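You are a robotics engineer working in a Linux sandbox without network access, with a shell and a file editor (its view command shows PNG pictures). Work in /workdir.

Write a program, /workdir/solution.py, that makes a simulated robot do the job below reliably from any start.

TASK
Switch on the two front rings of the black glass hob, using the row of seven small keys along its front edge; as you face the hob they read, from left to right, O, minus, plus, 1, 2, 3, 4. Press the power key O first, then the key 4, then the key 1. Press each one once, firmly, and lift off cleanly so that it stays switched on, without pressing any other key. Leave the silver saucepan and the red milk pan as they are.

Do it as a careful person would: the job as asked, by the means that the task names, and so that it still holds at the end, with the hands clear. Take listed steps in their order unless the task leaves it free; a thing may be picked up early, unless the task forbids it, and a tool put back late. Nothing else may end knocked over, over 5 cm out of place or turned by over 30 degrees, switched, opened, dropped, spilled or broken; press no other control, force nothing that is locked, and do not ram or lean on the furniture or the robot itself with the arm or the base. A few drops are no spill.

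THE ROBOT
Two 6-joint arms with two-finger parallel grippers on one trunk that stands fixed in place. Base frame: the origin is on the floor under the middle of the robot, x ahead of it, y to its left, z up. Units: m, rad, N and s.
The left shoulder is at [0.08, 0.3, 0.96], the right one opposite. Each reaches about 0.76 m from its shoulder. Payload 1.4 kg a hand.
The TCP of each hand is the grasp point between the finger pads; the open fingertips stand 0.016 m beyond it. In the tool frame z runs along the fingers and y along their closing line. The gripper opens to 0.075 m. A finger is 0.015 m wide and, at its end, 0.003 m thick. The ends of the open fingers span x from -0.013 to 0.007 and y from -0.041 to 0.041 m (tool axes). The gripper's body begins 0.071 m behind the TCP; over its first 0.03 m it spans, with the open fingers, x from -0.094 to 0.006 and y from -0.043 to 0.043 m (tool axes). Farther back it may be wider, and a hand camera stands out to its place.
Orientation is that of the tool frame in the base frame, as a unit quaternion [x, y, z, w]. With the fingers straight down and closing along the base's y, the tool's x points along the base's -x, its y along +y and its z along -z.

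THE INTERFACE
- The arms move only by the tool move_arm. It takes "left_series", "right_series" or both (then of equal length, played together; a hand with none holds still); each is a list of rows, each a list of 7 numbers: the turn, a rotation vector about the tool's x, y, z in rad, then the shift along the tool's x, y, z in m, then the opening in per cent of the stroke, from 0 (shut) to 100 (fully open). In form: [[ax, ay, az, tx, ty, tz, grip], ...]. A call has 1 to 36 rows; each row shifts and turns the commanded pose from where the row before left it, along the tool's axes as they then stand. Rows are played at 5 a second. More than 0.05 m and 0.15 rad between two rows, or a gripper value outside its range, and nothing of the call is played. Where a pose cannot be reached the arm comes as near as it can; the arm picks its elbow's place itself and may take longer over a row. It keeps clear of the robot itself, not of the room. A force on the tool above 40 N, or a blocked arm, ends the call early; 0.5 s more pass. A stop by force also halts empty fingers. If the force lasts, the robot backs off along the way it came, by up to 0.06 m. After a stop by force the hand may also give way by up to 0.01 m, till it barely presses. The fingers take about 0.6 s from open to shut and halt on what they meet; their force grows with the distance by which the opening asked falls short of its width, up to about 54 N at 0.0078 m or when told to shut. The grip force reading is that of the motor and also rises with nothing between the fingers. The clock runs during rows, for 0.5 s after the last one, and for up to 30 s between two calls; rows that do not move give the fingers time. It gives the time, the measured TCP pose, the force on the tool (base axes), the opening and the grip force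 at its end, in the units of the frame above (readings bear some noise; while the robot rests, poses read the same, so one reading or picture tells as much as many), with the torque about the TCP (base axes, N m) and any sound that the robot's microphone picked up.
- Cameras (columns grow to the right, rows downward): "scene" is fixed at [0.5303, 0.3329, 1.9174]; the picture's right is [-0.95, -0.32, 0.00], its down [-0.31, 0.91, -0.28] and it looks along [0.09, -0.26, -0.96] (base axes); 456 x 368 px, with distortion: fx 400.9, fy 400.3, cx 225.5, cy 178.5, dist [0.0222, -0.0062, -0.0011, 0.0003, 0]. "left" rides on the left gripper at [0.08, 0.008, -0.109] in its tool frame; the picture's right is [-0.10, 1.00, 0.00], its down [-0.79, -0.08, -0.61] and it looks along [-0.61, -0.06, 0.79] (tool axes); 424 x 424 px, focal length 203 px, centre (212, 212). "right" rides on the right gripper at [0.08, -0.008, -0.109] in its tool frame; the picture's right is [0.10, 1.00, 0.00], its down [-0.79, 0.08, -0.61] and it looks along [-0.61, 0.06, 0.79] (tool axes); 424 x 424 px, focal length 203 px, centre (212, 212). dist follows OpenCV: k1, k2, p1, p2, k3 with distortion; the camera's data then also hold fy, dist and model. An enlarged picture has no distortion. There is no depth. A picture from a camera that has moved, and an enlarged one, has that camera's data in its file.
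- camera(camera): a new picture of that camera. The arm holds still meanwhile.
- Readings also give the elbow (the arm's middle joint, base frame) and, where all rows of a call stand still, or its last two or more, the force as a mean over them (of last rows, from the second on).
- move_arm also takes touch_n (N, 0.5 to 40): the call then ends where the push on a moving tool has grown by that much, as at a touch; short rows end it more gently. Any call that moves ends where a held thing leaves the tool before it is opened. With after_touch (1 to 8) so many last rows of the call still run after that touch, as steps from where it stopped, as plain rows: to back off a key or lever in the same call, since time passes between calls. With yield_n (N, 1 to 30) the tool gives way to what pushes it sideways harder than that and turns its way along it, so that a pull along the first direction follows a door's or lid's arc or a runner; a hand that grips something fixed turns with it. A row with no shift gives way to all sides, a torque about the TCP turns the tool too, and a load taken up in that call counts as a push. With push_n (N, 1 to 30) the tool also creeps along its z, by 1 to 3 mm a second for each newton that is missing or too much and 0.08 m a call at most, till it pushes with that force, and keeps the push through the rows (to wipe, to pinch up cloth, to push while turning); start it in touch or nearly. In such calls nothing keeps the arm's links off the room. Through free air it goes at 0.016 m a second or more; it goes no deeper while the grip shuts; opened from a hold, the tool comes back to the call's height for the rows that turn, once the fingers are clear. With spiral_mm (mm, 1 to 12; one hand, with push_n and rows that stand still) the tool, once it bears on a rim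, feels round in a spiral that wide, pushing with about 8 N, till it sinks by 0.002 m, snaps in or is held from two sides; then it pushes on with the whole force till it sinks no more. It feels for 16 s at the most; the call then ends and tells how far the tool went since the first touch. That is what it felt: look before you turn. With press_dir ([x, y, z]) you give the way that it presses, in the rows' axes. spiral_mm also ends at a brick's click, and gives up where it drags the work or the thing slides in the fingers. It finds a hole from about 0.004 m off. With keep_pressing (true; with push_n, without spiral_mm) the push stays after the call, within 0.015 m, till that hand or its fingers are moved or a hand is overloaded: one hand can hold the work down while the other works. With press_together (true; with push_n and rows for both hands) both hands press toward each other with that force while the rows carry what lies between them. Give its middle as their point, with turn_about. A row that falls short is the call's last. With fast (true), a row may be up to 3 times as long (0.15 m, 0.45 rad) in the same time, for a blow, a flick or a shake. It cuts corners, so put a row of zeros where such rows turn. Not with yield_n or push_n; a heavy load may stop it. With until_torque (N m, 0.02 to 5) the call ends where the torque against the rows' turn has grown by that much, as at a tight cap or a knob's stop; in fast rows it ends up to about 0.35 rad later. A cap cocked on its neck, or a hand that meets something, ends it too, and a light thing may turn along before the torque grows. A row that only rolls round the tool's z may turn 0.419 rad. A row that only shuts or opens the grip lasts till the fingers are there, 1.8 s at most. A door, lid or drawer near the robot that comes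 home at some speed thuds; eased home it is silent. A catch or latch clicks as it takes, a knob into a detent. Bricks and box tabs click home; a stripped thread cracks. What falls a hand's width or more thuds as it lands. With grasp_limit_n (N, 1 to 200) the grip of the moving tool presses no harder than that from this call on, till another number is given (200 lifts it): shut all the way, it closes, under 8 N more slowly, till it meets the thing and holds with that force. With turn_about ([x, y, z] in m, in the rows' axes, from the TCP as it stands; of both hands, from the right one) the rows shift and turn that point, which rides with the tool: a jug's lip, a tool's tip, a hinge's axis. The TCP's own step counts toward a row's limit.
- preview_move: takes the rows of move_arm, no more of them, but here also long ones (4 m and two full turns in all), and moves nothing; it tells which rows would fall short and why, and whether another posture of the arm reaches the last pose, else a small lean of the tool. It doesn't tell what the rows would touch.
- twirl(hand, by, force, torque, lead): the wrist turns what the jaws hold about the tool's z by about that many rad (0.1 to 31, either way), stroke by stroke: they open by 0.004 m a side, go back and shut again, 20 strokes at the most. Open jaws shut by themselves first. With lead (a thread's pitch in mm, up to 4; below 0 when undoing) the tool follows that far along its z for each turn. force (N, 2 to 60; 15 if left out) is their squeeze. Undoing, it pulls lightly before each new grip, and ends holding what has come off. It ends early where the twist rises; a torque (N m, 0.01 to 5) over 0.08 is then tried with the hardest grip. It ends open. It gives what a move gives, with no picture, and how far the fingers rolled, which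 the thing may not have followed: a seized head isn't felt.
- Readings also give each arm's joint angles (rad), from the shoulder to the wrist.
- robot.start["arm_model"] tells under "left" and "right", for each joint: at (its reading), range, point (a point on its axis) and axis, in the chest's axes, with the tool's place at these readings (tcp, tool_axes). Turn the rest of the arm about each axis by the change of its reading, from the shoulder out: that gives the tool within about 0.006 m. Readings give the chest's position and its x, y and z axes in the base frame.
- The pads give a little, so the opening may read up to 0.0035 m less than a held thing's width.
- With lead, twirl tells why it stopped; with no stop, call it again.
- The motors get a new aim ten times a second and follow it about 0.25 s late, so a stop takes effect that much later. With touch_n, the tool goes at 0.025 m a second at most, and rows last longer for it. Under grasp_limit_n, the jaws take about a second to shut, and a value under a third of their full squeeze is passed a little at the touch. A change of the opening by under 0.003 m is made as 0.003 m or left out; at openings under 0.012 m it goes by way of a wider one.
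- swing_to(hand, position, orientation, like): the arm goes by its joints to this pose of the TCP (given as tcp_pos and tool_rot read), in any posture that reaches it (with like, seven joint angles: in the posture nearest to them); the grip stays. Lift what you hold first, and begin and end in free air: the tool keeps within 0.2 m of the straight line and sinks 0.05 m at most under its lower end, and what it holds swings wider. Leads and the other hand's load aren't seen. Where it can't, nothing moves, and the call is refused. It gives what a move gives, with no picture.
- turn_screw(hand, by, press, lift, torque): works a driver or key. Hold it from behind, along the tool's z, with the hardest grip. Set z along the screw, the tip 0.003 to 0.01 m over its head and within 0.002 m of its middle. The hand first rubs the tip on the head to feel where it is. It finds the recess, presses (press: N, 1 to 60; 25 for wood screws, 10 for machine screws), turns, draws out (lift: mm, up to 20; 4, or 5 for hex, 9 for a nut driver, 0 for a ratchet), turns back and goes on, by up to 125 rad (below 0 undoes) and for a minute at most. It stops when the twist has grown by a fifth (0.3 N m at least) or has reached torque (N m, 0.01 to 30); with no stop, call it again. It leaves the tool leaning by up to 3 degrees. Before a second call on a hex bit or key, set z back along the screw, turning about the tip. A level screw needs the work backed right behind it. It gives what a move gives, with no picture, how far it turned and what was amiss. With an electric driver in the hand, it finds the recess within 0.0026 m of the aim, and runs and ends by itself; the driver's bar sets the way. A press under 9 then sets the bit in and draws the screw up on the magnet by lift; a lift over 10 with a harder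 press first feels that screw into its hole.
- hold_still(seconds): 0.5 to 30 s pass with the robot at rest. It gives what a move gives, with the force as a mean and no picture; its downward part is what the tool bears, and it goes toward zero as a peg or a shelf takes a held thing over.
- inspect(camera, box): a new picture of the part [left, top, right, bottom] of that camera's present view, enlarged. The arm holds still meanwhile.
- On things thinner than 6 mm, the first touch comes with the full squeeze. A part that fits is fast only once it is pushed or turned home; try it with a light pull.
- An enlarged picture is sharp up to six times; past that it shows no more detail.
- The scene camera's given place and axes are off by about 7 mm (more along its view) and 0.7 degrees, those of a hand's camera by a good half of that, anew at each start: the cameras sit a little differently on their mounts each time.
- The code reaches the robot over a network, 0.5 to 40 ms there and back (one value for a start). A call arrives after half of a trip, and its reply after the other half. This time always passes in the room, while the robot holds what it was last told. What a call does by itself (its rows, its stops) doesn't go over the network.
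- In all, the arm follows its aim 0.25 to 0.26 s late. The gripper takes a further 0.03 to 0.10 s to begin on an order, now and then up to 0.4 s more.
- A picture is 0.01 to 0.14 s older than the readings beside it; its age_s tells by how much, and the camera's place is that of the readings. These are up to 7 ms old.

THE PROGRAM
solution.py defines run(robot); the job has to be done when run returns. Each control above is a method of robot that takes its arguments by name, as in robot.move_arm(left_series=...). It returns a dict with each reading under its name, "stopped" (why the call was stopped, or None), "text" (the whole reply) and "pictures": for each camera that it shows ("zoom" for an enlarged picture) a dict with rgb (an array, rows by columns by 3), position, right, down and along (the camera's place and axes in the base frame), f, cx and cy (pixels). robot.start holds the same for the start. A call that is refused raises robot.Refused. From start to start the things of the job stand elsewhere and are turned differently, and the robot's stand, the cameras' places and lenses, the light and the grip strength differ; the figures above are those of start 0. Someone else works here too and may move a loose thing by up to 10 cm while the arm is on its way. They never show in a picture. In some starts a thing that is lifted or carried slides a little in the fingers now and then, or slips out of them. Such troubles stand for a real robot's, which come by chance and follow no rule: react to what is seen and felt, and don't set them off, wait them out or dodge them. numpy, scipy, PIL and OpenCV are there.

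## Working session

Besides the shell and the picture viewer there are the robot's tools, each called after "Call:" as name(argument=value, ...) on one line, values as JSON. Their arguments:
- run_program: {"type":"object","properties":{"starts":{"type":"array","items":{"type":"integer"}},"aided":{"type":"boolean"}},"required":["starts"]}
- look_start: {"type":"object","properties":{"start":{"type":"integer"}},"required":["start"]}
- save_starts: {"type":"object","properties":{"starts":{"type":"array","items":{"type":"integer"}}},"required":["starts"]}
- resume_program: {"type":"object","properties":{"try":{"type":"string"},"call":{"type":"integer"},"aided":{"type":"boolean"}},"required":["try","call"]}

Start 0 reads:
clock: 0.0
left_tcp_pos: [0.3973, 0.3002, 0.8854]
left_tool_rot: [0.003, 1.0, 0.003, 0.0]
left_force: [0.6, -0.3, 0.6]
left_moment: [-0.02, -0.04, 0.01]
left_finger_gap: 0.0749
left_grasp_force: 0.1
left_joint angles: [0.003, 0.466, 0.0, 1.627, 1.047, 1.576, -0.003]
left_elbow: [0.1991, 0.3, 1.196]
right_tcp_pos: [0.3983, -0.2977, 0.8844]
right_tool_rot: [-0.004, 1.0, 0.003, 0.003]
right_force: [0.0, 0.5, -0.1]
right_moment: [0.03, -0.01, 0.0]
right_finger_gap: 0.0749
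right_grasp_force: 0.0
right_joint angles: [0.005, 0.468, 0.0, 1.627, 1.042, 1.566, -0.003]
right_elbow: [0.199, -0.2991, 1.196]
chest position: [-0.0, 0.0002, 0.96]
chest axes: [[1.0, 0.0, 0.0], [0.0, 1.0, 0.0], [0.0, 0.0, 1.0]]
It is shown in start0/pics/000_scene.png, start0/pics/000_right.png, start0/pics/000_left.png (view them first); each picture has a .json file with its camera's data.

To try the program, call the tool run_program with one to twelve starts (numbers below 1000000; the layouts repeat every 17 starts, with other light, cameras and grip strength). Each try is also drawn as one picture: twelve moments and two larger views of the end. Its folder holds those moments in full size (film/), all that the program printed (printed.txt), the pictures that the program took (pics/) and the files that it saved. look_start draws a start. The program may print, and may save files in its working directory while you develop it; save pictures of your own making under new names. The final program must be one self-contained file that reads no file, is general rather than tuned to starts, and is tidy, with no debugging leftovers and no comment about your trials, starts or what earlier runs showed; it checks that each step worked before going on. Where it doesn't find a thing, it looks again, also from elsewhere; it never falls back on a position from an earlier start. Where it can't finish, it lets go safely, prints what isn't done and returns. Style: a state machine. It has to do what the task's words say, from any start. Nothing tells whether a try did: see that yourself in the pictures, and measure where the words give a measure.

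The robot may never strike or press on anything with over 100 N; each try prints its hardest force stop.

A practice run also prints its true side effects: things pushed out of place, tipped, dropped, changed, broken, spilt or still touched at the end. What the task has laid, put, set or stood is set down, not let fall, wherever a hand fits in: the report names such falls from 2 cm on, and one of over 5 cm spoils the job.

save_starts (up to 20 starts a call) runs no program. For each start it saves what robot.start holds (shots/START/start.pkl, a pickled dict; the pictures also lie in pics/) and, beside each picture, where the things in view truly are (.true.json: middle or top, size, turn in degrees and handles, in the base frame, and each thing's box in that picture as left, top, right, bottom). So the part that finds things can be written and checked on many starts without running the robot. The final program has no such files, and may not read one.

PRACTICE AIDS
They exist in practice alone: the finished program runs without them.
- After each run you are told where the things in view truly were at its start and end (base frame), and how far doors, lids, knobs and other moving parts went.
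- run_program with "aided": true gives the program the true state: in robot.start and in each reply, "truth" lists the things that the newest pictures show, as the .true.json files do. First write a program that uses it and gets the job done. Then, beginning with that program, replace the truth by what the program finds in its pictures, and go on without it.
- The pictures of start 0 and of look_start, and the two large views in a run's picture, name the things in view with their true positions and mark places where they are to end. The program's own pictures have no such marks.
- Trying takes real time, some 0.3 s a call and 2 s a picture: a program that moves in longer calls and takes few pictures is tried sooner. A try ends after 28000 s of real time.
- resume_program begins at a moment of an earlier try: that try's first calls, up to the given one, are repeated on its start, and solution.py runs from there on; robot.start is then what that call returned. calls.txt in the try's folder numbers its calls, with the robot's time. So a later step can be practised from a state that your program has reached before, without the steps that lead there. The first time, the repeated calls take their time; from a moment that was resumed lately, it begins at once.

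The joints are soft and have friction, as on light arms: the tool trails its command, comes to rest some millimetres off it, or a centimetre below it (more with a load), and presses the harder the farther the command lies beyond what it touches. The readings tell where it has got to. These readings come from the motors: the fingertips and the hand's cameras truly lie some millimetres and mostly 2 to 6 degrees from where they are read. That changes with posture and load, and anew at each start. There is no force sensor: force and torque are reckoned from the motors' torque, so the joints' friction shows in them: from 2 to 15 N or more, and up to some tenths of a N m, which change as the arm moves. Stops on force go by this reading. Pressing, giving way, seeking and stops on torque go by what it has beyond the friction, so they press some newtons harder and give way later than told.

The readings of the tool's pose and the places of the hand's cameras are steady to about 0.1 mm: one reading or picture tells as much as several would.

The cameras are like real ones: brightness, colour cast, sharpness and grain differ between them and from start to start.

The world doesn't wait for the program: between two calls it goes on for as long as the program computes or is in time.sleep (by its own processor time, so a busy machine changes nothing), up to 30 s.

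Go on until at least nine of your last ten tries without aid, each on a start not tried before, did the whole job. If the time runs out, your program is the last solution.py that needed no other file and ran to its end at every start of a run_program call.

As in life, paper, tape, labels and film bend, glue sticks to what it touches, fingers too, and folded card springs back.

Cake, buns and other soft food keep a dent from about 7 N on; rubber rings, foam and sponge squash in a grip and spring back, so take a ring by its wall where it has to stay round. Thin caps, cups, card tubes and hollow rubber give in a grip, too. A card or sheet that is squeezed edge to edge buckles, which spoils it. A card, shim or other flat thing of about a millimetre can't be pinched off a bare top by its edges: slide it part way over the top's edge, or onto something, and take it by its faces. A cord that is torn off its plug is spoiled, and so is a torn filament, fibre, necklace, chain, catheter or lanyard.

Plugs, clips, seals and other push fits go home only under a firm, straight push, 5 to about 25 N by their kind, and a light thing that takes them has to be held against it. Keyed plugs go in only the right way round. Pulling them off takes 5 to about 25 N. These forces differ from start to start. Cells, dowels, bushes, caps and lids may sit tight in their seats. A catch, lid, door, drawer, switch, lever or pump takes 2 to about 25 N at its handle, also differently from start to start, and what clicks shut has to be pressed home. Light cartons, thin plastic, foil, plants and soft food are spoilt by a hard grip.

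```bash
cd /workdir; ls -laR . | head -50; cat start0/pics/*.json
```

```text
.:
total 16
drwxr-xr-x  4 agent agent 4096 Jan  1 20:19 .
drwxr-xr-x 22 root  root  4096 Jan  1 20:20 ..
drwxr-xr-x  2 agent agent 4096 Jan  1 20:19 pics
drwxr-xr-x  3 agent agent 4096 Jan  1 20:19 start0

./pics:
total 8
drwxr-xr-x 2 agent agent 4096 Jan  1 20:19 .
drwxr-xr-x 4 agent agent 4096 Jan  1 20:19 ..

./start0:
total 12
drwxr-xr-x 3 agent agent 4096 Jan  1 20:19 .
drwxr-xr-x 4 agent agent 4096 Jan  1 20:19 ..
drwxr-xr-x 2 agent agent 4096 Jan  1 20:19 pics

./start0/pics:
total 788
drwxr-xr-x 2 agent agent   4096 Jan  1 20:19 .
drwxr-xr-x 3 agent agent   4096 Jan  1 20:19 ..
-rw-r--r-- 1 agent agent    198 Jan  1  1970 000_left.json
-rw-r--r-- 1 agent agent 264676 Jan  1  1970 000_left.png
-rw-r--r-- 1 agent agent    199 Jan  1  1970 000_right.json
-rw-r--r-- 1 agent agent 246730 Jan  1  1970 000_right.png
-rw-r--r-- 1 agent agent    276 Jan  1  1970 000_scene.json
-rw-r--r-- 1 agent agent 266318 Jan  1  1970 000_scene.png
{"position": [0.3174, 0.3079, 0.9952], "right": [0.104, 0.9946, 0.0068], "down": [0.7857, -0.0863, 0.6125], "along": [0.6098, -0.0584, -0.7904], "f": 203.1, "cx": 212.0, "cy": 212.0, "age_s": 0.031}{"position": [0.3171, -0.3057, 0.9928], "right": [-0.1061, 0.9943, 0.0063], "down": [0.7829, 0.0796, 0.6171], "along": [0.6131, 0.0705, -0.7868], "f": 203.1, "cx": 212.0, "cy": 212.0, "age_s": 0.038}{"position": [0.5303, 0.3329, 1.9174], "right": [-0.9464, -0.3231, 0.0], "down": [-0.3103, 0.9089, -0.2785], "along": [0.09, -0.2636, -0.9604], "f": 400.9, "cx": 225.5, "cy": 178.5, "fy": 400.3, "dist": [0.0222, -0.0062, -0.0011, 0.0003, 0], "model": "radial", "age_s": 0.119}
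```

View /workdir/start0/pics/000_scene.png

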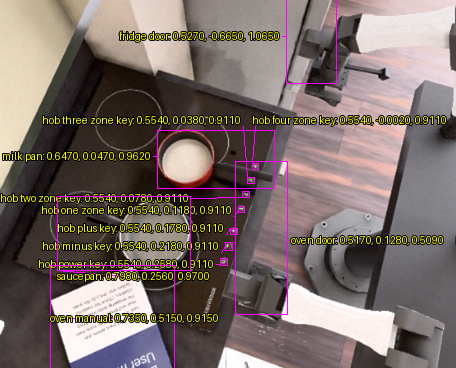

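View /workdir/start0/pics/000_right.png

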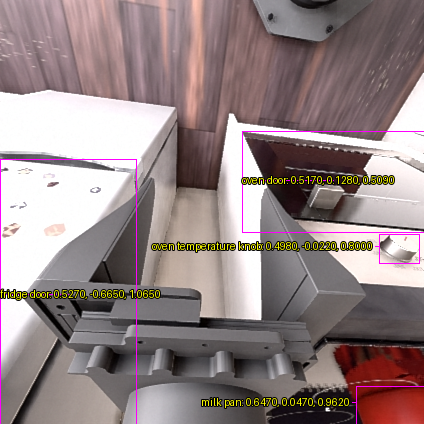

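View /workdir/start0/pics/000_left.png

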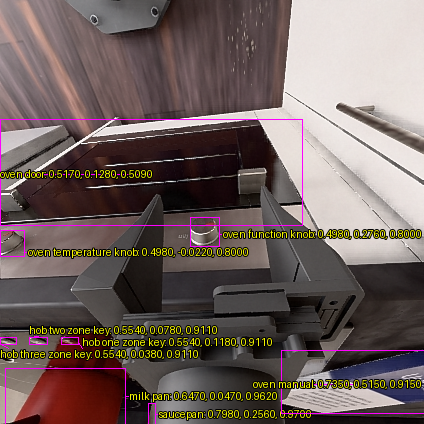

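Call:
save_starts(starts=[0,1,2,3,4,5,6,7,8,9,10,11,12,13,14,15,16])

```text
shots/0: start.pkl, pics/000_scene.true.json, pics/000_right.true.json, pics/000_left.true.json
shots/1: start.pkl, pics/000_scene.true.json, pics/000_right.true.json, pics/000_left.true.json
shots/2: start.pkl, pics/000_scene.true.json, pics/000_right.true.json, pics/000_left.true.json
shots/3: start.pkl, pics/000_scene.true.json, pics/000_right.true.json, pics/000_left.true.json
shots/4: start.pkl, pics/000_scene.true.json, pics/000_right.true.json, pics/000_left.true.json
shots/5: start.pkl, pics/000_scene.true.json, pics/000_right.true.json, pics/000_left.true.json
shots/6: start.pkl, pics/000_scene.true.json, pics/000_right.true.json, pics/000_left.true.json
shots/7: start.pkl, pics/000_scene.true.json, pics/000_right.true.json, pics/000_left.true.json
shots/8: start.pkl, pics/000_scene.true.json, pics/000_right.true.json, pics/000_left.true.json
shots/9: start.pkl, pics/000_scene.true.json, pics/000_right.true.json, pics/000_left.true.json
shots/10: start.pkl, pics/000_scene.true.json, pics/000_right.true.json, pics/000_left.true.json
shots/11: start.pkl, pics/000_scene.true.json, pics/000_right.true.json, pics/000_left.true.json
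shots/12: start.pkl, pics/000_scene.true.json, pics/000_right.true.json, pics/000_left.true.json
shots/13: start.pkl, pics/000_scene.true.json, pics/000_right.true.json, pics/000_left.true.json
shots/14: start.pkl, pics/000_scene.true.json, pics/000_right.true.json, pics/000_left.true.json
shots/15: start.pkl, pics/000_scene.true.json, pics/000_right.true.json, pics/000_left.true.json
shots/16: start.pkl, pics/000_scene.true.json, pics/000_right.true.json, pics/000_left.true.json
```

```bash
cd /workdir; ls shots/0 shots/0/pics; cat shots/0/pics/000_scene.true.json; python3 -c "
import pickle
d=pickle.load(open('shots/0/start.pkl','rb'))
for k,v in d.items():
    if k=='pictures':
        for c,p in v.items(): print(c,{a:(b if a!='rgb' else b.shape) for a,b in p.items()})
    else: print(k,repr(v))
"; nproc; python3 -c "import cv2,scipy,numpy;print(cv2.__version__,scipy.__version__,numpy.__version__)"
```

```text
shots/0:
pics
start.pkl

shots/0/pics:
000_left.json
000_left.png
000_left.true.json
000_right.json
000_right.png
000_right.true.json
000_scene.json
000_scene.png
000_scene.true.json
{"time_s": 0.0, "things": [{"name": "hob power key", "centre": [0.554, 0.258, 0.911], "handles": [[0.554, 0.258, 0.913]], "moves": "slides", "axis": [0.0, 0.0, -1.0], "now": -0.0, "shut_open": [0.0, 0.002], "box": [220, 258, 227, 265]}, {"name": "hob four zone key", "centre": [0.554, -0.002, 0.911], "handles": [[0.554, -0.002, 0.913]], "moves": "slides", "axis": [0.0, 0.0, -1.0], "now": -0.0, "shut_open": [0.0, 0.002], "box": [252, 163, 258, 169]}, {"name": "hob one zone key", "centre": [0.554, 0.118, 0.911], "handles": [[0.554, 0.118, 0.913]], "moves": "slides", "axis": [0.0, 0.0, -1.0], "now": -0.0, "shut_open": [0.0, 0.002], "box": [238, 206, 244, 212]}, {"name": "hob two zone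 key", "centre": [0.554, 0.078, 0.911], "handles": [[0.554, 0.078, 0.913]], "moves": "slides", "axis": [0.0, 0.0, -1.0], "now": -0.0, "shut_open": [0.0, 0.002], "box": [242, 191, 249, 197]}, {"name": "hob three zone key", "centre": [0.554, 0.038, 0.911], "handles": [[0.554, 0.038, 0.913]], "moves": "slides", "axis": [0.0, 0.0, -1.0], "now": -0.0, "shut_open": [0.0, 0.002], "box": [247, 177, 254, 183]}, {"name": "hob plus key", "centre": [0.554, 0.178, 0.911], "handles": [[0.554, 0.178, 0.913]], "moves": "slides", "axis": [0.0, 0.0, -1.0], "now": -0.0, "shut_open": [0.0, 0.002], "box": [230, 228, 237, 234]}, {"name": "hob minus key", "centre": [0.554, 0.218, 0.911], "handles": [[0.554, 0.218, 0.913]], "moves": "slides", "axis": [0.0, 0.0, -1.0], "now": -0.0, "shut_open": [0.0, 0.002], "box": [225, 242, 232, 250]}, {"name": "milk pan", "centre": [0.647, 0.047, 0.962], "size": [0.292, 0.14, 0.102], "yaw": -178.0, "tilt": 0, "foot_top_z": [0.911, 1.013], "handles": [[0.56, 0.044, 0.995]], "box": [157, 130, 274, 188]}, {"name": "saucepan", "centre": [0.798, 0.256, 0.97], "size": [0.312, 0.16, 0.117], "yaw": 0.0, "tilt": 0, "foot_top_z": [0.911, 1.028], "handles": [[0.895, 0.256, 1.01]], "box": [57, 196, 190, 270]}, {"name": "oven function knob", "centre": [0.498, 0.276, 0.8], "handles": [[0.496, 0.276, 0.8]], "moves": "turns", "axis": [1.0, 0.0, 0.0], "pivot": [0.508, 0.276, 0.8], "now": -0.0, "shut_open": [0.0, 180.0]}, {"name": "oven temperature knob", "centre": [0.498, -0.022, 0.8], "handles": [[0.496, -0.022, 0.8]], "moves": "turns", "axis": [1.0, 0.0, 0.0], "pivot": [0.508, -0.022, 0.8], "now": -0.0, "shut_open": [0.0, 260.0]}, {"name": "oven manual", "centre": [0.735, 0.515, 0.915], "size": [0.21, 0.297, 0.013], "yaw": 42.0, "tilt": 1, "foot_top_z": [0.905, 0.926], "box":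 [50, 265, 174, 370]}, {"name": "fridge door", "centre": [0.527, -0.665, 1.065], "handles": [[0.517, -0.506, 0.662]], "moves": "turns", "axis": [0.0, 0.0, 1.0], "pivot": [0.511, -0.907, 0.0], "now": 0.0, "shut_open": [0.0, 100.0], "box": [286, -13, 336, 83]}, {"name": "oven door", "centre": [0.517, 0.128, 0.509], "handles": [[0.48, -0.089, 0.704]], "moves": "turns", "axis": [0.0, -1.0, 0.0], "pivot": [0.508, 0.126, 0.28], "now": -0.0, "shut_open": [0.0, 86.0], "box": [235, 161, 287, 314]}]}stopped None
text 'clock: 0.0\nleft_tcp_pos: [0.3973, 0.3002, 0.8854]\nleft_tool_rot: [0.003, 1.0, 0.003, 0.0]\nleft_force: [0.6, -0.3, 0.6]\nleft_moment: [-0.02, -0.04, 0.01]\nleft_finger_gap: 0.0749\nleft_grasp_force: 0.1\nleft_joint angles: [0.003, 0.466, 0.0, 1.627, 1.047, 1.576, -0.003]\nleft_elbow: [0.1991, 0.3, 1.196]\nright_tcp_pos: [0.3983, -0.2977, 0.8844]\nright_tool_rot: [-0.004, 1.0, 0.003, 0.003]\nright_force: [0.0, 0.5, -0.1]\nright_moment: [0.03, -0.01, 0.0]\nright_finger_gap: 0.0749\nright_grasp_force: 0.0\nright_joint angles: [0.005, 0.468, 0.0, 1.627, 1.042, 1.566, -0.003]\nright_elbow: [0.199, -0.2991, 1.196]\nchest position: [-0.0, 0.0002, 0.96]\nchest axes: [[1.0, 0.0, 0.0], [0.0, 1.0, 0.0], [0.0, 0.0, 1.0]]'
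clock 0.0
left_tcp_pos [0.3973, 0.3002, 0.8854]
left_tool_rot [0.003, 1.0, 0.003, 0.0]
left_force [0.6, -0.3, 0.6]
left_moment [-0.02, -0.04, 0.01]
left_finger_gap 0.0749
left_grasp_force 0.1
left_joint angles [0.003, 0.466, 0.0, 1.627, 1.047, 1.576, -0.003]
left_elbow [0.1991, 0.3, 1.196]
right_tcp_pos [0.3983, -0.2977, 0.8844]
right_tool_rot [-0.004, 1.0, 0.003, 0.003]
right_force [0.0, 0.5, -0.1]
right_moment [0.03, -0.01, 0.0]
right_finger_gap 0.0749
right_grasp_force 0.0
right_joint angles [0.005, 0.468, 0.0, 1.627, 1.042, 1.566, -0.003]
right_elbow [0.199, -0.2991, 1.196]
chest position [-0.0, 0.0002, 0.96]
chest axes [[1.0, 0.0, 0.0], [0.0, 1.0, 0.0], [0.0, 0.0, 1.0]]
scene {'position': array([0.5303, 0.3329, 1.9174]), 'right': array([-0.9464, -0.3231,  0.    ]), 'down': array([-0.3103,  0.9089, -0.2785]), 'along': array([ 0.09  , -0.2636, -0.9604]), 'f': 400.9, 'cx': 225.5, 'cy': 178.5, 'fy': 400.3, 'dist': array([ 0.0222, -0.0062, -0.0011,  0.0003,  0.    ]), 'model': 'radial', 'age_s': 0.119, 'rgb': (368, 456, 3)}
right {'position': array([ 0.3171, -0.3057,  0.9928]), 'right': array([-0.1061,  0.9943,  0.0063]), 'down': array([0.7829, 0.0796, 0.6171]), 'along': array([ 0.6131,  0.0705, -0.7868]), 'f': 203.1, 'cx': 212.0, 'cy': 212.0, 'age_s': 0.038, 'rgb': (424, 424, 3)}
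left {'position': array([0.3174, 0.3079, 0.9952]), 'right': array([0.104 , 0.9946, 0.0068]), 'down': array([ 0.7857, -0.0863,  0.6125]), 'along': array([ 0.6098, -0.0584, -0.7904]), 'f': 203.1, 'cx': 212.0, 'cy': 212.0, 'age_s': 0.031, 'rgb': (424, 424, 3)}
arm_model {'left': {'at': [0.00297, 0.46653, 0.0, 1.6263, 1.04807, 1.57621, -0.00419], 'range': [[-2.58309, 3.01942], [-1.53589, 2.05949], [0.0, 0.0], [0.03491, 3.05433], [-1.53589, 1.53589], [0.03491, 3.10669], [-2.05949, 2.05949]], 'point': [[0.06, 0.3, -0.0409], [0.08, 0.2999, 0.0], [0.08, 0.2999, 0.0], [0.1987, 0.2996, 0.2358], [0.441, 0.2988, 0.1656], [0.4806, 0.2987, 0.0917], [0.4411, 0.2991, 0.0563]], 'axis': [[0.0, 0.0, -1.0], [0.003, 1.0, 0.0], [0.0, 0.0, 0.0], [0.003, 1.0, 0.0], [0.003, 1.0, 0.0], [1.0, -0.003, 0.0007], [-0.0007, -0.0054, 1.0]], 'slides': [False, False, False, False, False, False, False], 'tcp': [0.3972, 0.3001, -0.0747], 'tool_axes': [[-1.0, 0.0071, -0.0007], [0.0071, 1.0, 0.0054], [0.0007, 0.0054, -1.0]]}, 'right': {'at': [0.00454, 0.46757, 0.0, 1.62752, 1.04126, 1.56504, -0.00349], 'range': [[-2.58309, 3.01942], [-1.53589, 2.05949], [0.0, 0.0], [0.03491, 3.05433], [-1.53589, 1.53589], [0.03491, 3.10669], [-2.05949, 2.05949]], 'point': [[0.06, -0.3, -0.0409], [0.08, -0.2999, 0.0], [0.08, -0.2999, 0.0], [0.199, -0.2994, 0.2357], [0.4411, -0.2983, 0.1649], [0.481, -0.2981, 0.0911], [0.4417, -0.2981, 0.0556]], 'axis': [[0.0, 0.0, 1.0], [-0.0045, 1.0, 0.0], [0.0, 0.0, 0.0], [-0.0045, 1.0, 0.0], [-0.0045, 1.0, 0.0], [-1.0, -0.0045, -0.0052], [0.0052, 0.0057, -1.0]], 'slides': [False, False, False, False, False, False, False], 'tcp': [0.3984, -0.2977, -0.0756], 'tool_axes': [[-1.0, -0.008, -0.0052], [-0.0081, 1.0, 0.0057], [0.0052, 0.0057, -1.0]]}}
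2
4.12.0 1.16.1 2.3.5
```

```bash
cd /workdir; mkdir -p dev; cat > dev/mont.py <<'E'
import pickle,cv2,numpy as np,sys
ims=[]
for s in range(17):
    d=pickle.load(open(f'shots/{s}/start.pkl','rb'))
    im=d['pictures']['scene']['rgb'][:,:,::-1].copy()
    print(s,im.shape)
    im=cv2.resize(im,(456,368))
    cv2.putText(im,str(s),(5,25),0,1,(0,255,0),2)
    ims.append(im)
ims.append(ims[0]*0)
for k in range(2):
    a=ims[k*9:k*9+9]
    cv2.imwrite(f'dev/m{k}.png',np.vstack([np.hstack(a[i*3:i*3+3]) for i in range(3)]))
E
python3 dev/mont.py
```

```text
0 (368, 456, 3)
1 (368, 456, 3)
2 (368, 456, 3)
3 (368, 456, 3)
4 (368, 456, 3)
5 (368, 456, 3)
6 (368, 456, 3)
7 (368, 456, 3)
8 (368, 456, 3)
9 (368, 456, 3)
10 (368, 456, 3)
11 (368, 456, 3)
12 (368, 456, 3)
13 (368, 456, 3)
14 (368, 456, 3)
15 (368, 456, 3)
16 (368, 456, 3)
```

View /workdir/dev/m0.png

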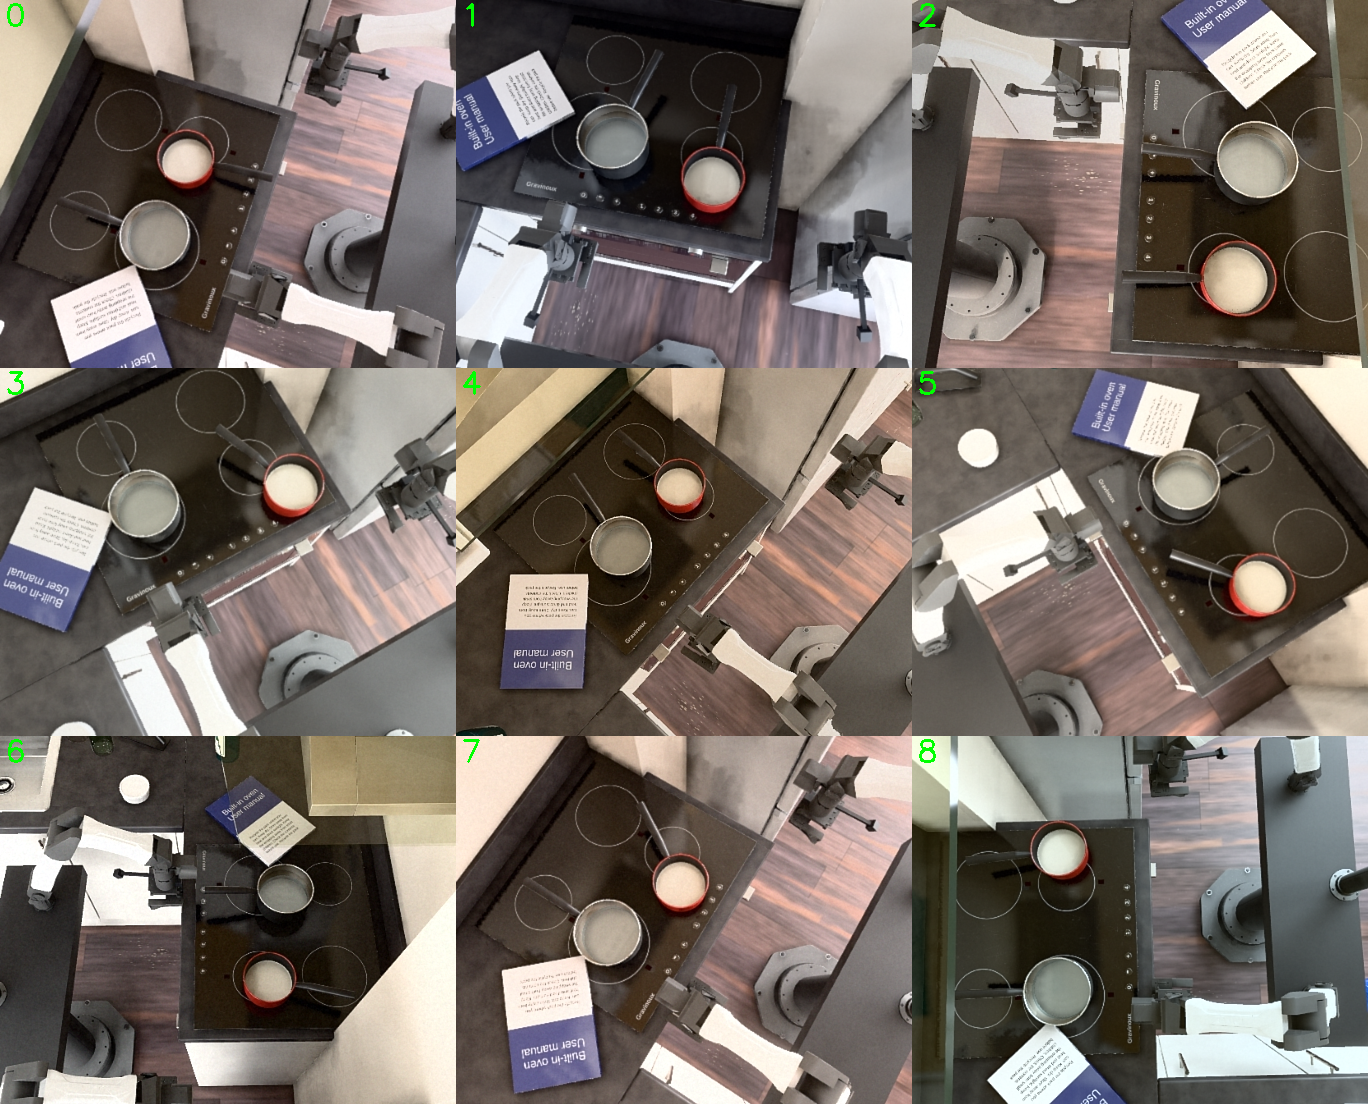

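View /workdir/dev/m1.png

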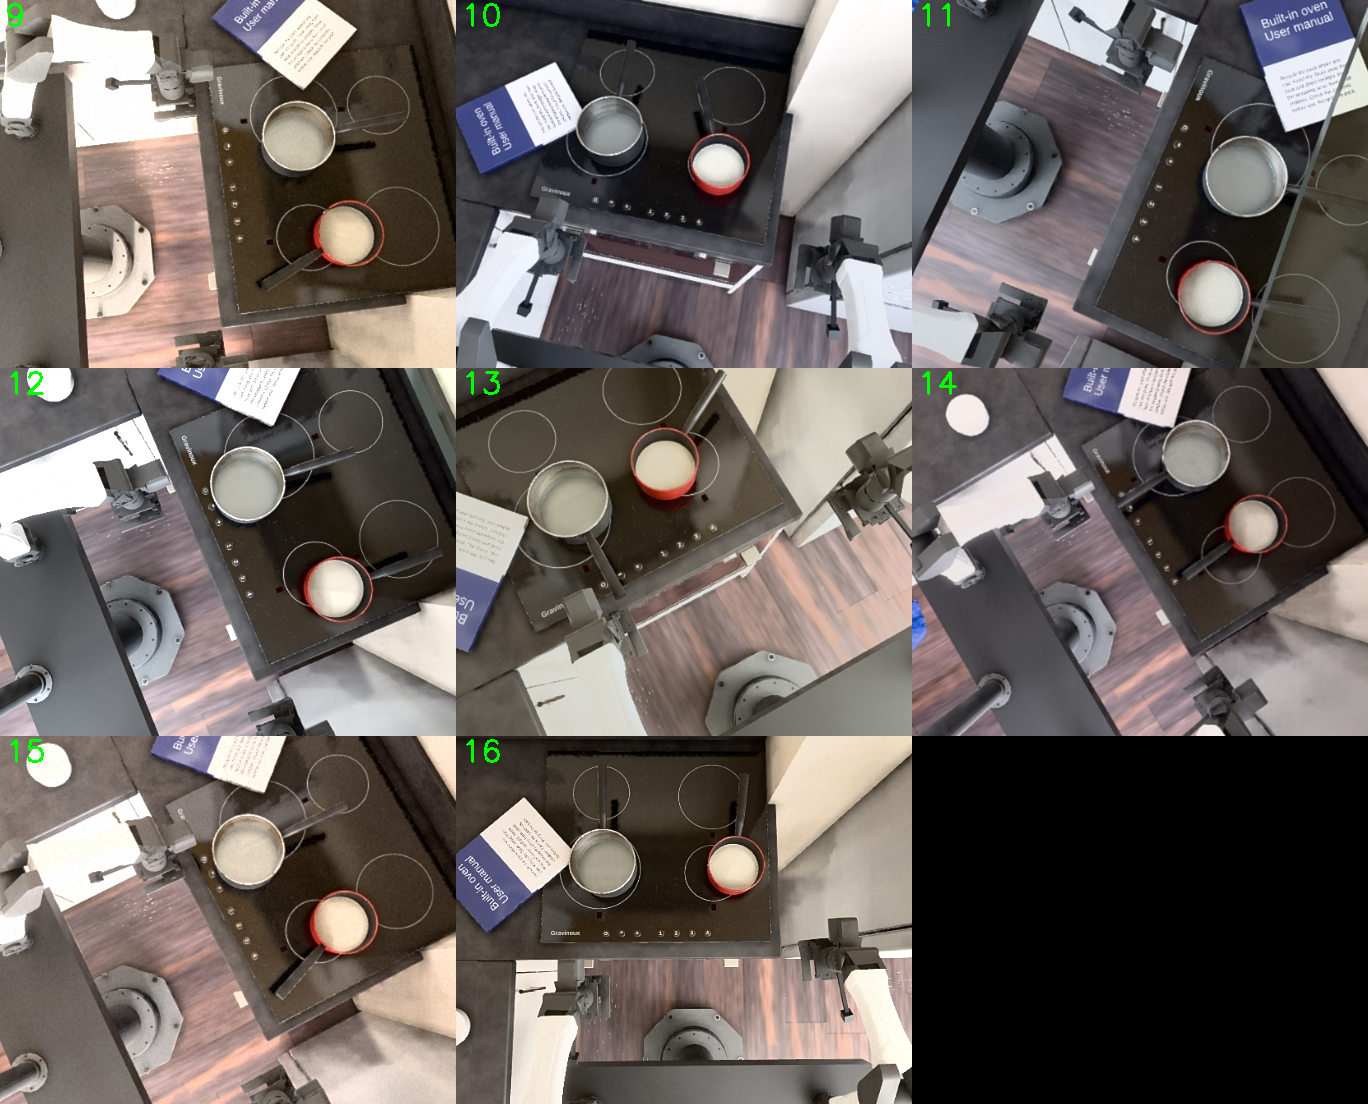

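```bash
cd /workdir; cat > dev/tr.py <<'E'
import json,pickle,glob
def truth(s):
    T={}
    for c in ['scene','left','right']:
        for t in json.load(open(f'/workdir/shots/{s}/pics/000_{c}.true.json'))['things']:
            if t['name'] not in T: T[t['name']]=t
    return T
if __name__=='__main__':
  for s in range(17):
    T=truth(s); d=pickle.load(open(f'shots/{s}/start.pkl','rb'))
    print(s,'O',T.get('hob power key',{}).get('handles'),'4',T.get('hob four zone key',{}).get('handles'),'1',T.get('hob one zone key',{}).get('handles'), 'tcp',d['left_tcp_pos'],d['right_tcp_pos'],d['chest position'])
    for n,t in T.items():
        if 'key' in n or 'knob' in n: continue
        print('    ',n,t['centre'],t.get('size'),t.get('yaw'),t.get('handles'),t.get('foot_top_z'))
E
python3 dev/tr.py
```

```text
0 O [[0.554, 0.258, 0.913]] 4 [[0.554, -0.002, 0.913]] 1 [[0.554, 0.118, 0.913]] tcp [0.3973, 0.3002, 0.8854] [0.3983, -0.2977, 0.8844] [-0.0, 0.0002, 0.96]
     milk pan [0.647, 0.047, 0.962] [0.292, 0.14, 0.102] -178.0 [[0.56, 0.044, 0.995]] [0.911, 1.013]
     saucepan [0.798, 0.256, 0.97] [0.312, 0.16, 0.117] 0.0 [[0.895, 0.256, 1.01]] [0.911, 1.028]
     oven manual [0.735, 0.515, 0.915] [0.21, 0.297, 0.013] 42.0 None [0.905, 0.926]
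     fridge door [0.527, -0.665, 1.065] None None [[0.517, -0.506, 0.662]] None
     oven door [0.517, 0.128, 0.509] None None [[0.48, -0.089, 0.704]] None
1 O [[0.504, 0.308, 0.913]] 4 [[0.504, 0.048, 0.913]] 1 [[0.504, 0.168, 0.913]] tcp [0.306, 0.3008, 0.8863] [0.3989, -0.3006, 0.8856] [-0.0, -0.0, 0.96]
     milk pan [0.66, 0.016, 0.962] [0.292, 0.14, 0.102] -1.0 [[0.747, 0.014, 0.995]] [0.911, 1.013]
     saucepan [0.704, 0.236, 0.97] [0.312, 0.16, 0.117] -16.0 [[0.797, 0.21, 1.01]] [0.911, 1.028]
     fridge door [0.477, -0.615, 1.065] None None [[0.467, -0.456, 0.662]] None
     oven door [0.467, 0.178, 0.509] None None [[0.43, -0.039, 0.704]] None
2 O [[0.604, 0.258, 0.913]] 4 [[0.604, -0.002, 0.913]] 1 [[0.604, 0.118, 0.913]] tcp [0.3975, 0.2997, 0.8863] [0.3983, -0.3001, 0.8855] [0.0, -0.0002, 0.9602]
     milk pan [0.701, -0.044, 0.962] [0.292, 0.14, 0.102] -177.0 [[0.614, -0.049, 0.995]] [0.911, 1.013]
     saucepan [0.735, 0.194, 0.97] [0.312, 0.16, 0.117] 179.0 [[0.638, 0.196, 1.01]] [0.911, 1.028]
     white tub [0.375, 0.635, 0.92] [0.092, 0.092, 0.031] 0.0 None [0.905, 0.936]
     lid [0.375, 0.635, 0.935] [0.1, 0.1, 0.01] 0.0 None [0.93, 0.94]
     fridge door [0.577, -0.665, 1.065] None None [[0.567, -0.506, 0.662]] None
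     oven manual [0.785, 0.515, 0.915] [0.21, 0.297, 0.013] 42.0 None [0.905, 0.926]
     oven door [0.567, 0.128, 0.509] None None [[0.53, -0.089, 0.704]] None
3 O [[0.554, 0.258, 0.913]] 4 [[0.554, -0.002, 0.913]] 1 [[0.554, 0.118, 0.913]] tcp [0.3984, 0.2995, 0.8984] [0.3978, -0.3027, 0.8844] [0.0002, 0.0, 0.96]
     milk pan [0.674, -0.043, 0.962] [0.292, 0.14, 0.102] 27.0 [[0.752, -0.004, 0.995]] [0.911, 1.013]
     saucepan [0.798, 0.256, 0.97] [0.312, 0.16, 0.117] 0.0 [[0.895, 0.256, 1.01]] [0.911, 1.028]
     white tub [0.325, 0.635, 0.92] [0.092, 0.092, 0.031] 0.0 None [0.905, 0.936]
     lid [0.325, 0.635, 0.935] [0.1, 0.1, 0.01] 0.0 None [0.93, 0.94]
     oven manual [0.735, 0.515, 0.915] [0.21, 0.297, 0.013] 42.0 None [0.905, 0.926]
     fridge door [0.527, -0.665, 1.065] None None [[0.517, -0.506, 0.662]] None
     oven door [0.517, 0.128, 0.509] None None [[0.48, -0.089, 0.704]] None
4 O [[0.604, 0.308, 0.913]] 4 [[0.604, 0.048, 0.913]] 1 [[0.604, 0.168, 0.913]] tcp [0.3978, 0.2992, 0.8852] [0.3965, -0.3006, 0.8842] [-0.0001, 0.0, 0.9601]
     milk pan [0.862, 0.041, 0.962] [0.292, 0.14, 0.102] 3.0 [[0.949, 0.045, 0.995]] [0.911, 1.013]
     saucepan [0.851, 0.26, 0.97] [0.312, 0.16, 0.117] -13.0 [[0.946, 0.239, 1.01]] [0.911, 1.028]
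     fridge door [0.577, -0.615, 1.065] None None [[0.567, -0.456, 0.662]] None
     oven door [0.567, 0.178, 0.509] None None [[0.53, -0.039, 0.704]] None
5 O [[0.604, 0.308, 0.913]] 4 [[0.604, 0.048, 0.913]] 1 [[0.604, 0.168, 0.913]] tcp [0.3971, 0.3026, 0.8852] [0.3954, -0.3026, 0.8843] [0.0, -0.0001, 0.9599]
     milk pan [0.737, 0.057, 0.962] [0.292, 0.14, 0.102] 132.0 [[0.678, 0.122, 0.995]] [0.911, 1.013]
     saucepan [0.848, 0.306, 0.97] [0.312, 0.16, 0.117] 0.0 [[0.945, 0.306, 1.01]] [0.911, 1.028]
     white tub [0.375, 0.685, 0.92] [0.092, 0.092, 0.031] 0.0 None [0.905, 0.936]
     lid [0.375, 0.685, 0.935] [0.1, 0.1, 0.01] 0.0 None [0.93, 0.94]
     fridge door [0.577, -0.615, 1.065] None None [[0.567, -0.456, 0.662]] None
     oven door [0.567, 0.178, 0.509] None None [[0.53, -0.039, 0.704]] None
6 O None 4 [[0.554, 0.048, 0.913]] 1 [[0.554, 0.168, 0.913]] tcp [0.3984, 0.303, 0.8858] [0.3981, -0.3027, 0.8847] [0.0001, -0.0001, 0.9601]
     milk pan [0.806, -0.016, 0.962] [0.292, 0.14, 0.102] -16.0 [[0.89, -0.04, 0.995]] [0.911, 1.013]
     saucepan [0.714, 0.259, 0.97] [0.312, 0.16, 0.117] -176.0 [[0.617, 0.252, 1.01]] [0.911, 1.028]
     fridge door [0.527, -0.615, 1.065] None None [[0.517, -0.456, 0.662]] None
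     white tub [0.325, 0.685, 0.92] [0.092, 0.092, 0.031] 0.0 None [0.905, 0.936]
     lid [0.325, 0.685, 0.935] [0.1, 0.1, 0.01] 0.0 None [0.93, 0.94]
     oven door [0.517, 0.178, 0.509] None None [[0.48, -0.039, 0.704]] None
     oven manual [0.735, 0.565, 0.915] [0.21, 0.297, 0.013] 42.0 None [0.905, 0.926]
7 O [[0.554, 0.258, 0.913]] 4 [[0.554, -0.002, 0.913]] 1 [[0.554, 0.118, 0.913]] tcp [0.3983, 0.3007, 0.8856] [0.3962, -0.3008, 0.8843] [-0.0, -0.0, 0.9599]
     milk pan [0.706, 0.013, 0.962] [0.292, 0.14, 0.102] -31.0 [[0.781, -0.031, 0.995]] [0.911, 1.013]
     saucepan [0.798, 0.256, 0.97] [0.312, 0.16, 0.117] 0.0 [[0.895, 0.256, 1.01]] [0.911, 1.028]
     oven manual [0.735, 0.515, 0.915] [0.21, 0.297, 0.013] 42.0 None [0.905, 0.926]
     fridge door [0.527, -0.665, 1.065] None None [[0.517, -0.506, 0.662]] None
     oven door [0.517, 0.128, 0.509] None None [[0.48, -0.089, 0.704]] None
8 O [[0.554, 0.258, 0.913]] 4 [[0.554, -0.002, 0.913]] 1 [[0.554, 0.118, 0.913]] tcp [0.3995, 0.3, 0.8848] [0.3962, -0.3002, 0.8845] [-0.0001, -0.0, 0.9601]
     milk pan [0.794, -0.083, 0.962] [0.292, 0.14, 0.102] 8.0 [[0.88, -0.071, 0.995]] [0.911, 1.013]
     saucepan [0.798, 0.256, 0.97] [0.312, 0.16, 0.117] 0.0 [[0.895, 0.256, 1.01]] [0.911, 1.028]
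     oven manual [0.735, 0.515, 0.915] [0.21, 0.297, 0.013] 42.0 None [0.905, 0.926]
     fridge door [0.527, -0.665, 1.065] None None [[0.517, -0.506, 0.662]] None
     oven door [0.517, 0.128, 0.509] None None [[0.48, -0.089, 0.704]] None
9 O [[0.554, 0.208, 0.913]] 4 [[0.554, -0.052, 0.913]] 1 [[0.554, 0.068, 0.913]] tcp [0.3978, 0.3007, 0.8853] [0.3969, -0.3029, 0.8847] [-0.0, 0.0, 0.9598]
     milk pan [0.717, -0.106, 0.962] [0.292, 0.14, 0.102] -157.0 [[0.637, -0.14, 0.995]] [0.911, 1.013]
     saucepan [0.785, 0.15, 0.97] [0.312, 0.16, 0.117] 2.0 [[0.882, 0.153, 1.01]] [0.911, 1.028]
     white tub [0.325, 0.585, 0.92] [0.092, 0.092, 0.031] 0.0 None [0.905, 0.936]
     lid [0.325, 0.585, 0.935] [0.1, 0.1, 0.01] 0.0 None [0.93, 0.94]
     oven manual [0.735, 0.465, 0.915] [0.21, 0.297, 0.013] 42.0 None [0.905, 0.926]
     pan cupboard door [0.253, 0.49, 0.508] None None [[0.404, 0.449, 0.726]] None
10 O [[0.504, 0.258, 0.913]] 4 [[0.504, -0.002, 0.913]] 1 [[0.504, 0.118, 0.913]] tcp [0.3074, 0.3024, 0.8852] [0.3976, -0.3033, 0.8844] [0.0, 0.0001, 0.9602]
     milk pan [0.714, 0.009, 0.962] [0.292, 0.14, 0.102] 25.0 [[0.793, 0.045, 0.995]] [0.911, 1.013]
     saucepan [0.748, 0.256, 0.97] [0.312, 0.16, 0.117] 0.0 [[0.845, 0.256, 1.01]] [0.911, 1.028]
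     fridge door [0.477, -0.665, 1.065] None None [[0.467, -0.506, 0.662]] None
     oven manual [0.685, 0.515, 0.915] [0.21, 0.297, 0.013] 42.0 None [0.905, 0.926]
     oven door [0.467, 0.128, 0.509] None None [[0.43, -0.089, 0.704]] None
11 O [[0.604, 0.208, 0.913]] 4 [[0.604, -0.052, 0.913]] 1 [[0.604, 0.068, 0.913]] tcp [0.3978, 0.2963, 0.887] [0.3983, -0.2997, 0.8856] [0.0, -0.0, 0.9598]
     milk pan [0.861, -0.074, 0.962] [0.292, 0.14, 0.102] 15.0 [[0.945, -0.05, 0.995]] [0.911, 1.013]
     saucepan [0.828, 0.159, 0.97] [0.312, 0.16, 0.117] 8.0 [[0.924, 0.173, 1.01]] [0.911, 1.028]
     oven manual [0.785, 0.465, 0.915] [0.21, 0.297, 0.013] 42.0 None [0.905, 0.926]
     pan cupboard door [0.303, 0.49, 0.508] None None [[0.454, 0.449, 0.726]] None
12 O [[0.504, 0.258, 0.913]] 4 [[0.504, -0.002, 0.913]] 1 [[0.504, 0.118, 0.913]] tcp [0.3063, 0.2979, 0.8857] [0.3993, -0.2977, 0.8847] [0.0, -0.0001, 0.9601]
     milk pan [0.76, -0.066, 0.962] [0.292, 0.14, 0.102] -2.0 [[0.847, -0.068, 0.995]] [0.911, 1.013]
     saucepan [0.665, 0.211, 0.97] [0.312, 0.16, 0.117] -7.0 [[0.762, 0.199, 1.01]] [0.911, 1.028]
     white tub [0.275, 0.635, 0.92] [0.092, 0.092, 0.031] 0.0 None [0.905, 0.936]
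     lid [0.275, 0.635, 0.935] [0.1, 0.1, 0.01] 0.0 None [0.93, 0.94]
     fridge door [0.477, -0.665, 1.065] None None [[0.467, -0.506, 0.662]] None
     oven manual [0.685, 0.515, 0.915] [0.21, 0.297, 0.013] 42.0 None [0.905, 0.926]
     oven door [0.467, 0.128, 0.509] None None [[0.43, -0.089, 0.704]] None
13 O [[0.554, 0.258, 0.913]] 4 [[0.554, -0.002, 0.913]] 1 [[0.554, 0.118, 0.913]] tcp [0.3974, 0.2995, 0.8856] [0.398, -0.3007, 0.8844] [-0.0, -0.0, 0.9599]
     milk pan [0.75, -0.04, 0.962] [0.292, 0.14, 0.102] -61.0 [[0.792, -0.116, 0.995]] [0.911, 1.013]
     saucepan [0.65, 0.236, 0.97] [0.312, 0.16, 0.117] -178.0 [[0.553, 0.233, 1.01]] [0.911, 1.028]
     oven manual [0.735, 0.515, 0.915] [0.21, 0.297, 0.013] 42.0 None [0.905, 0.926]
     fridge door [0.527, -0.665, 1.065] None None [[0.517, -0.506, 0.662]] None
     oven door [0.517, 0.128, 0.509] None None [[0.48, -0.089, 0.704]] None
14 O [[0.504, 0.258, 0.913]] 4 [[0.504, -0.002, 0.913]] 1 [[0.504, 0.118, 0.913]] tcp [0.308, 0.2995, 0.8855] [0.3944, -0.2978, 0.8844] [0.0001, 0.0, 0.96]
     milk pan [0.665, 0.01, 0.962] [0.292, 0.14, 0.102] -176.0 [[0.578, 0.004, 0.995]] [0.911, 1.013]
     saucepan [0.626, 0.232, 0.97] [0.312, 0.16, 0.117] -177.0 [[0.529, 0.227, 1.01]] [0.911, 1.028]
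     white tub [0.275, 0.635, 0.92] [0.092, 0.092, 0.031] 0.0 None [0.905, 0.936]
     lid [0.275, 0.635, 0.935] [0.1, 0.1, 0.01] 0.0 None [0.93, 0.94]
     fridge door [0.477, -0.665, 1.065] None None [[0.467, -0.506, 0.662]] None
     oven manual [0.685, 0.515, 0.915] [0.21, 0.297, 0.013] 42.0 None [0.905, 0.926]
     oven door [0.467, 0.128, 0.509] None None [[0.43, -0.089, 0.704]] None
15 O [[0.554, 0.258, 0.913]] 4 [[0.554, -0.002, 0.913]] 1 [[0.554, 0.118, 0.913]] tcp [0.3997, 0.2998, 0.8856] [0.3984, -0.3026, 0.8846] [-0.0001, -0.0, 0.96]
     milk pan [0.689, -0.054, 0.962] [0.292, 0.14, 0.102] -161.0 [[0.607, -0.083, 0.995]] [0.911, 1.013]
     saucepan [0.721, 0.207, 0.97] [0.312, 0.16, 0.117] -4.0 [[0.818, 0.2, 1.01]] [0.911, 1.028]
     white tub [0.325, 0.635, 0.92] [0.092, 0.092, 0.031] 0.0 None [0.905, 0.936]
     lid [0.325, 0.635, 0.935] [0.1, 0.1, 0.01] 0.0 None [0.93, 0.94]
     oven manual [0.735, 0.515, 0.915] [0.21, 0.297, 0.013] 42.0 None [0.905, 0.926]
     fridge door [0.527, -0.665, 1.065] None None [[0.517, -0.506, 0.662]] None
     oven door [0.517, 0.128, 0.509] None None [[0.48, -0.089, 0.704]] None
16 O [[0.504, 0.258, 0.913]] 4 [[0.504, -0.002, 0.913]] 1 [[0.504, 0.118, 0.913]] tcp [0.305, 0.2999, 0.8843] [0.3959, -0.2973, 0.8843] [-0.0001, 0.0001, 0.9601]
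     milk pan [0.745, -0.077, 0.962] [0.292, 0.14, 0.102] -6.0 [[0.831, -0.086, 0.995]] [0.911, 1.013]
     saucepan [0.748, 0.256, 0.97] [0.312, 0.16, 0.117] 0.0 [[0.845, 0.256, 1.01]] [0.911, 1.028]
     white tub [0.275, 0.635, 0.92] [0.092, 0.092, 0.031] 0.0 None [0.905, 0.936]
     lid [0.275, 0.635, 0.935] [0.1, 0.1, 0.01] 0.0 None [0.93, 0.94]
     fridge door [0.477, -0.665, 1.065] None None [[0.467, -0.506, 0.662]] None
     oven manual [0.685, 0.515, 0.915] [0.21, 0.297, 0.013] 42.0 None [0.905, 0.926]
     oven door [0.467, 0.128, 0.509] None None [[0.43, -0.089, 0.704]] None
```

```bash
cd /workdir; cat > solution.py <<'E'
import numpy as np, pickle
from scipy.spatial.transform import Rotation as Rot
def proj(p,P):
    d=np.asarray(P)-p['position']; z=d@p['along']
    return np.array([p['cx']+p['f']*(d@p['right'])/z,p['cy']+p['f']*(d@p['down'])/z])
def zoom(robot,sc,P,h):
    u,v=proj(sc,P)
    r=robot.inspect(camera='scene',box=[int(u-h),int(v-h),int(u+h),int(v+h)])
    print(r['text'],{k:(v if k!='rgb' else v.shape) for k,v in r['pictures']['zoom'].items()})
    return r
def pose(r,h): return np.array(r[h+'_tcp_pos']),Rot.from_quat(r[h+'_tool_rot'])
def rows(p0,R0,p1,R1,g):
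    rv=(R0.inv()*R1).as_rotvec(); n=int(max(1,np.ceil(np.linalg.norm(p1-p0)/0.04),np.ceil(np.linalg.norm(rv)/0.12)))
    out=[];R=R0
    for i in range(n):
        out.append([*(rv/n),*R.inv().apply((p1-p0)/n),g]); R=R*Rot.from_rotvec(rv/n)
    return [[float(x) for x in r] for r in out]
def run(robot):
    T={t['name']:t for t in robot.start['truth']} if isinstance(robot.start['truth'],list) else None
    print(robot.start['truth'])
    sc=robot.start['pictures']['scene']
    K=np.array(T['hob one zone key']['handles'][0])
    zoom(robot,sc,K,70)
    zoom(robot,sc,K,30)
    zoom(robot,sc,T['milk pan']['centre'],70)
    zoom(robot,sc,T['saucepan']['centre'],70)
    p,R=pose(robot.start,'left')
    r=robot.move_arm(left_series=rows(p,R,p+[0,0,0.15],R,0))
    print(r['text'], list(r['pictures']))
    p=p+[0,0,0.15]
    down=Rot.from_quat([0,1,0,0])
    for pit,roll,P in [(45,0,[K[0]-0.12,K[1],1.0]),(80,0,[K[0]-0.12,K[1],1.2]),(80,90,[K[0]-0.12,K[1],1.2]),(80,-90,[K[0]-0.12,K[1],1.2])]:
        R1=Rot.from_euler('y',-pit,degrees=True)*down*Rot.from_euler('z',roll,degrees=True)
        P=np.array(P)
        rw=rows(p,R,P,R1,0)
        print(robot.preview_move(left_series=rw)['text'])
        r=robot.move_arm(left_series=rw)
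        print('CMD',P,R1.as_quat());print(r['text'],list(r['pictures']))
        p,R=P,R1
        robot.camera(camera='left')
        zoom(robot,sc,P+R1.apply([0,0,-0.08]),80)
E
```

```text
(no output)
```

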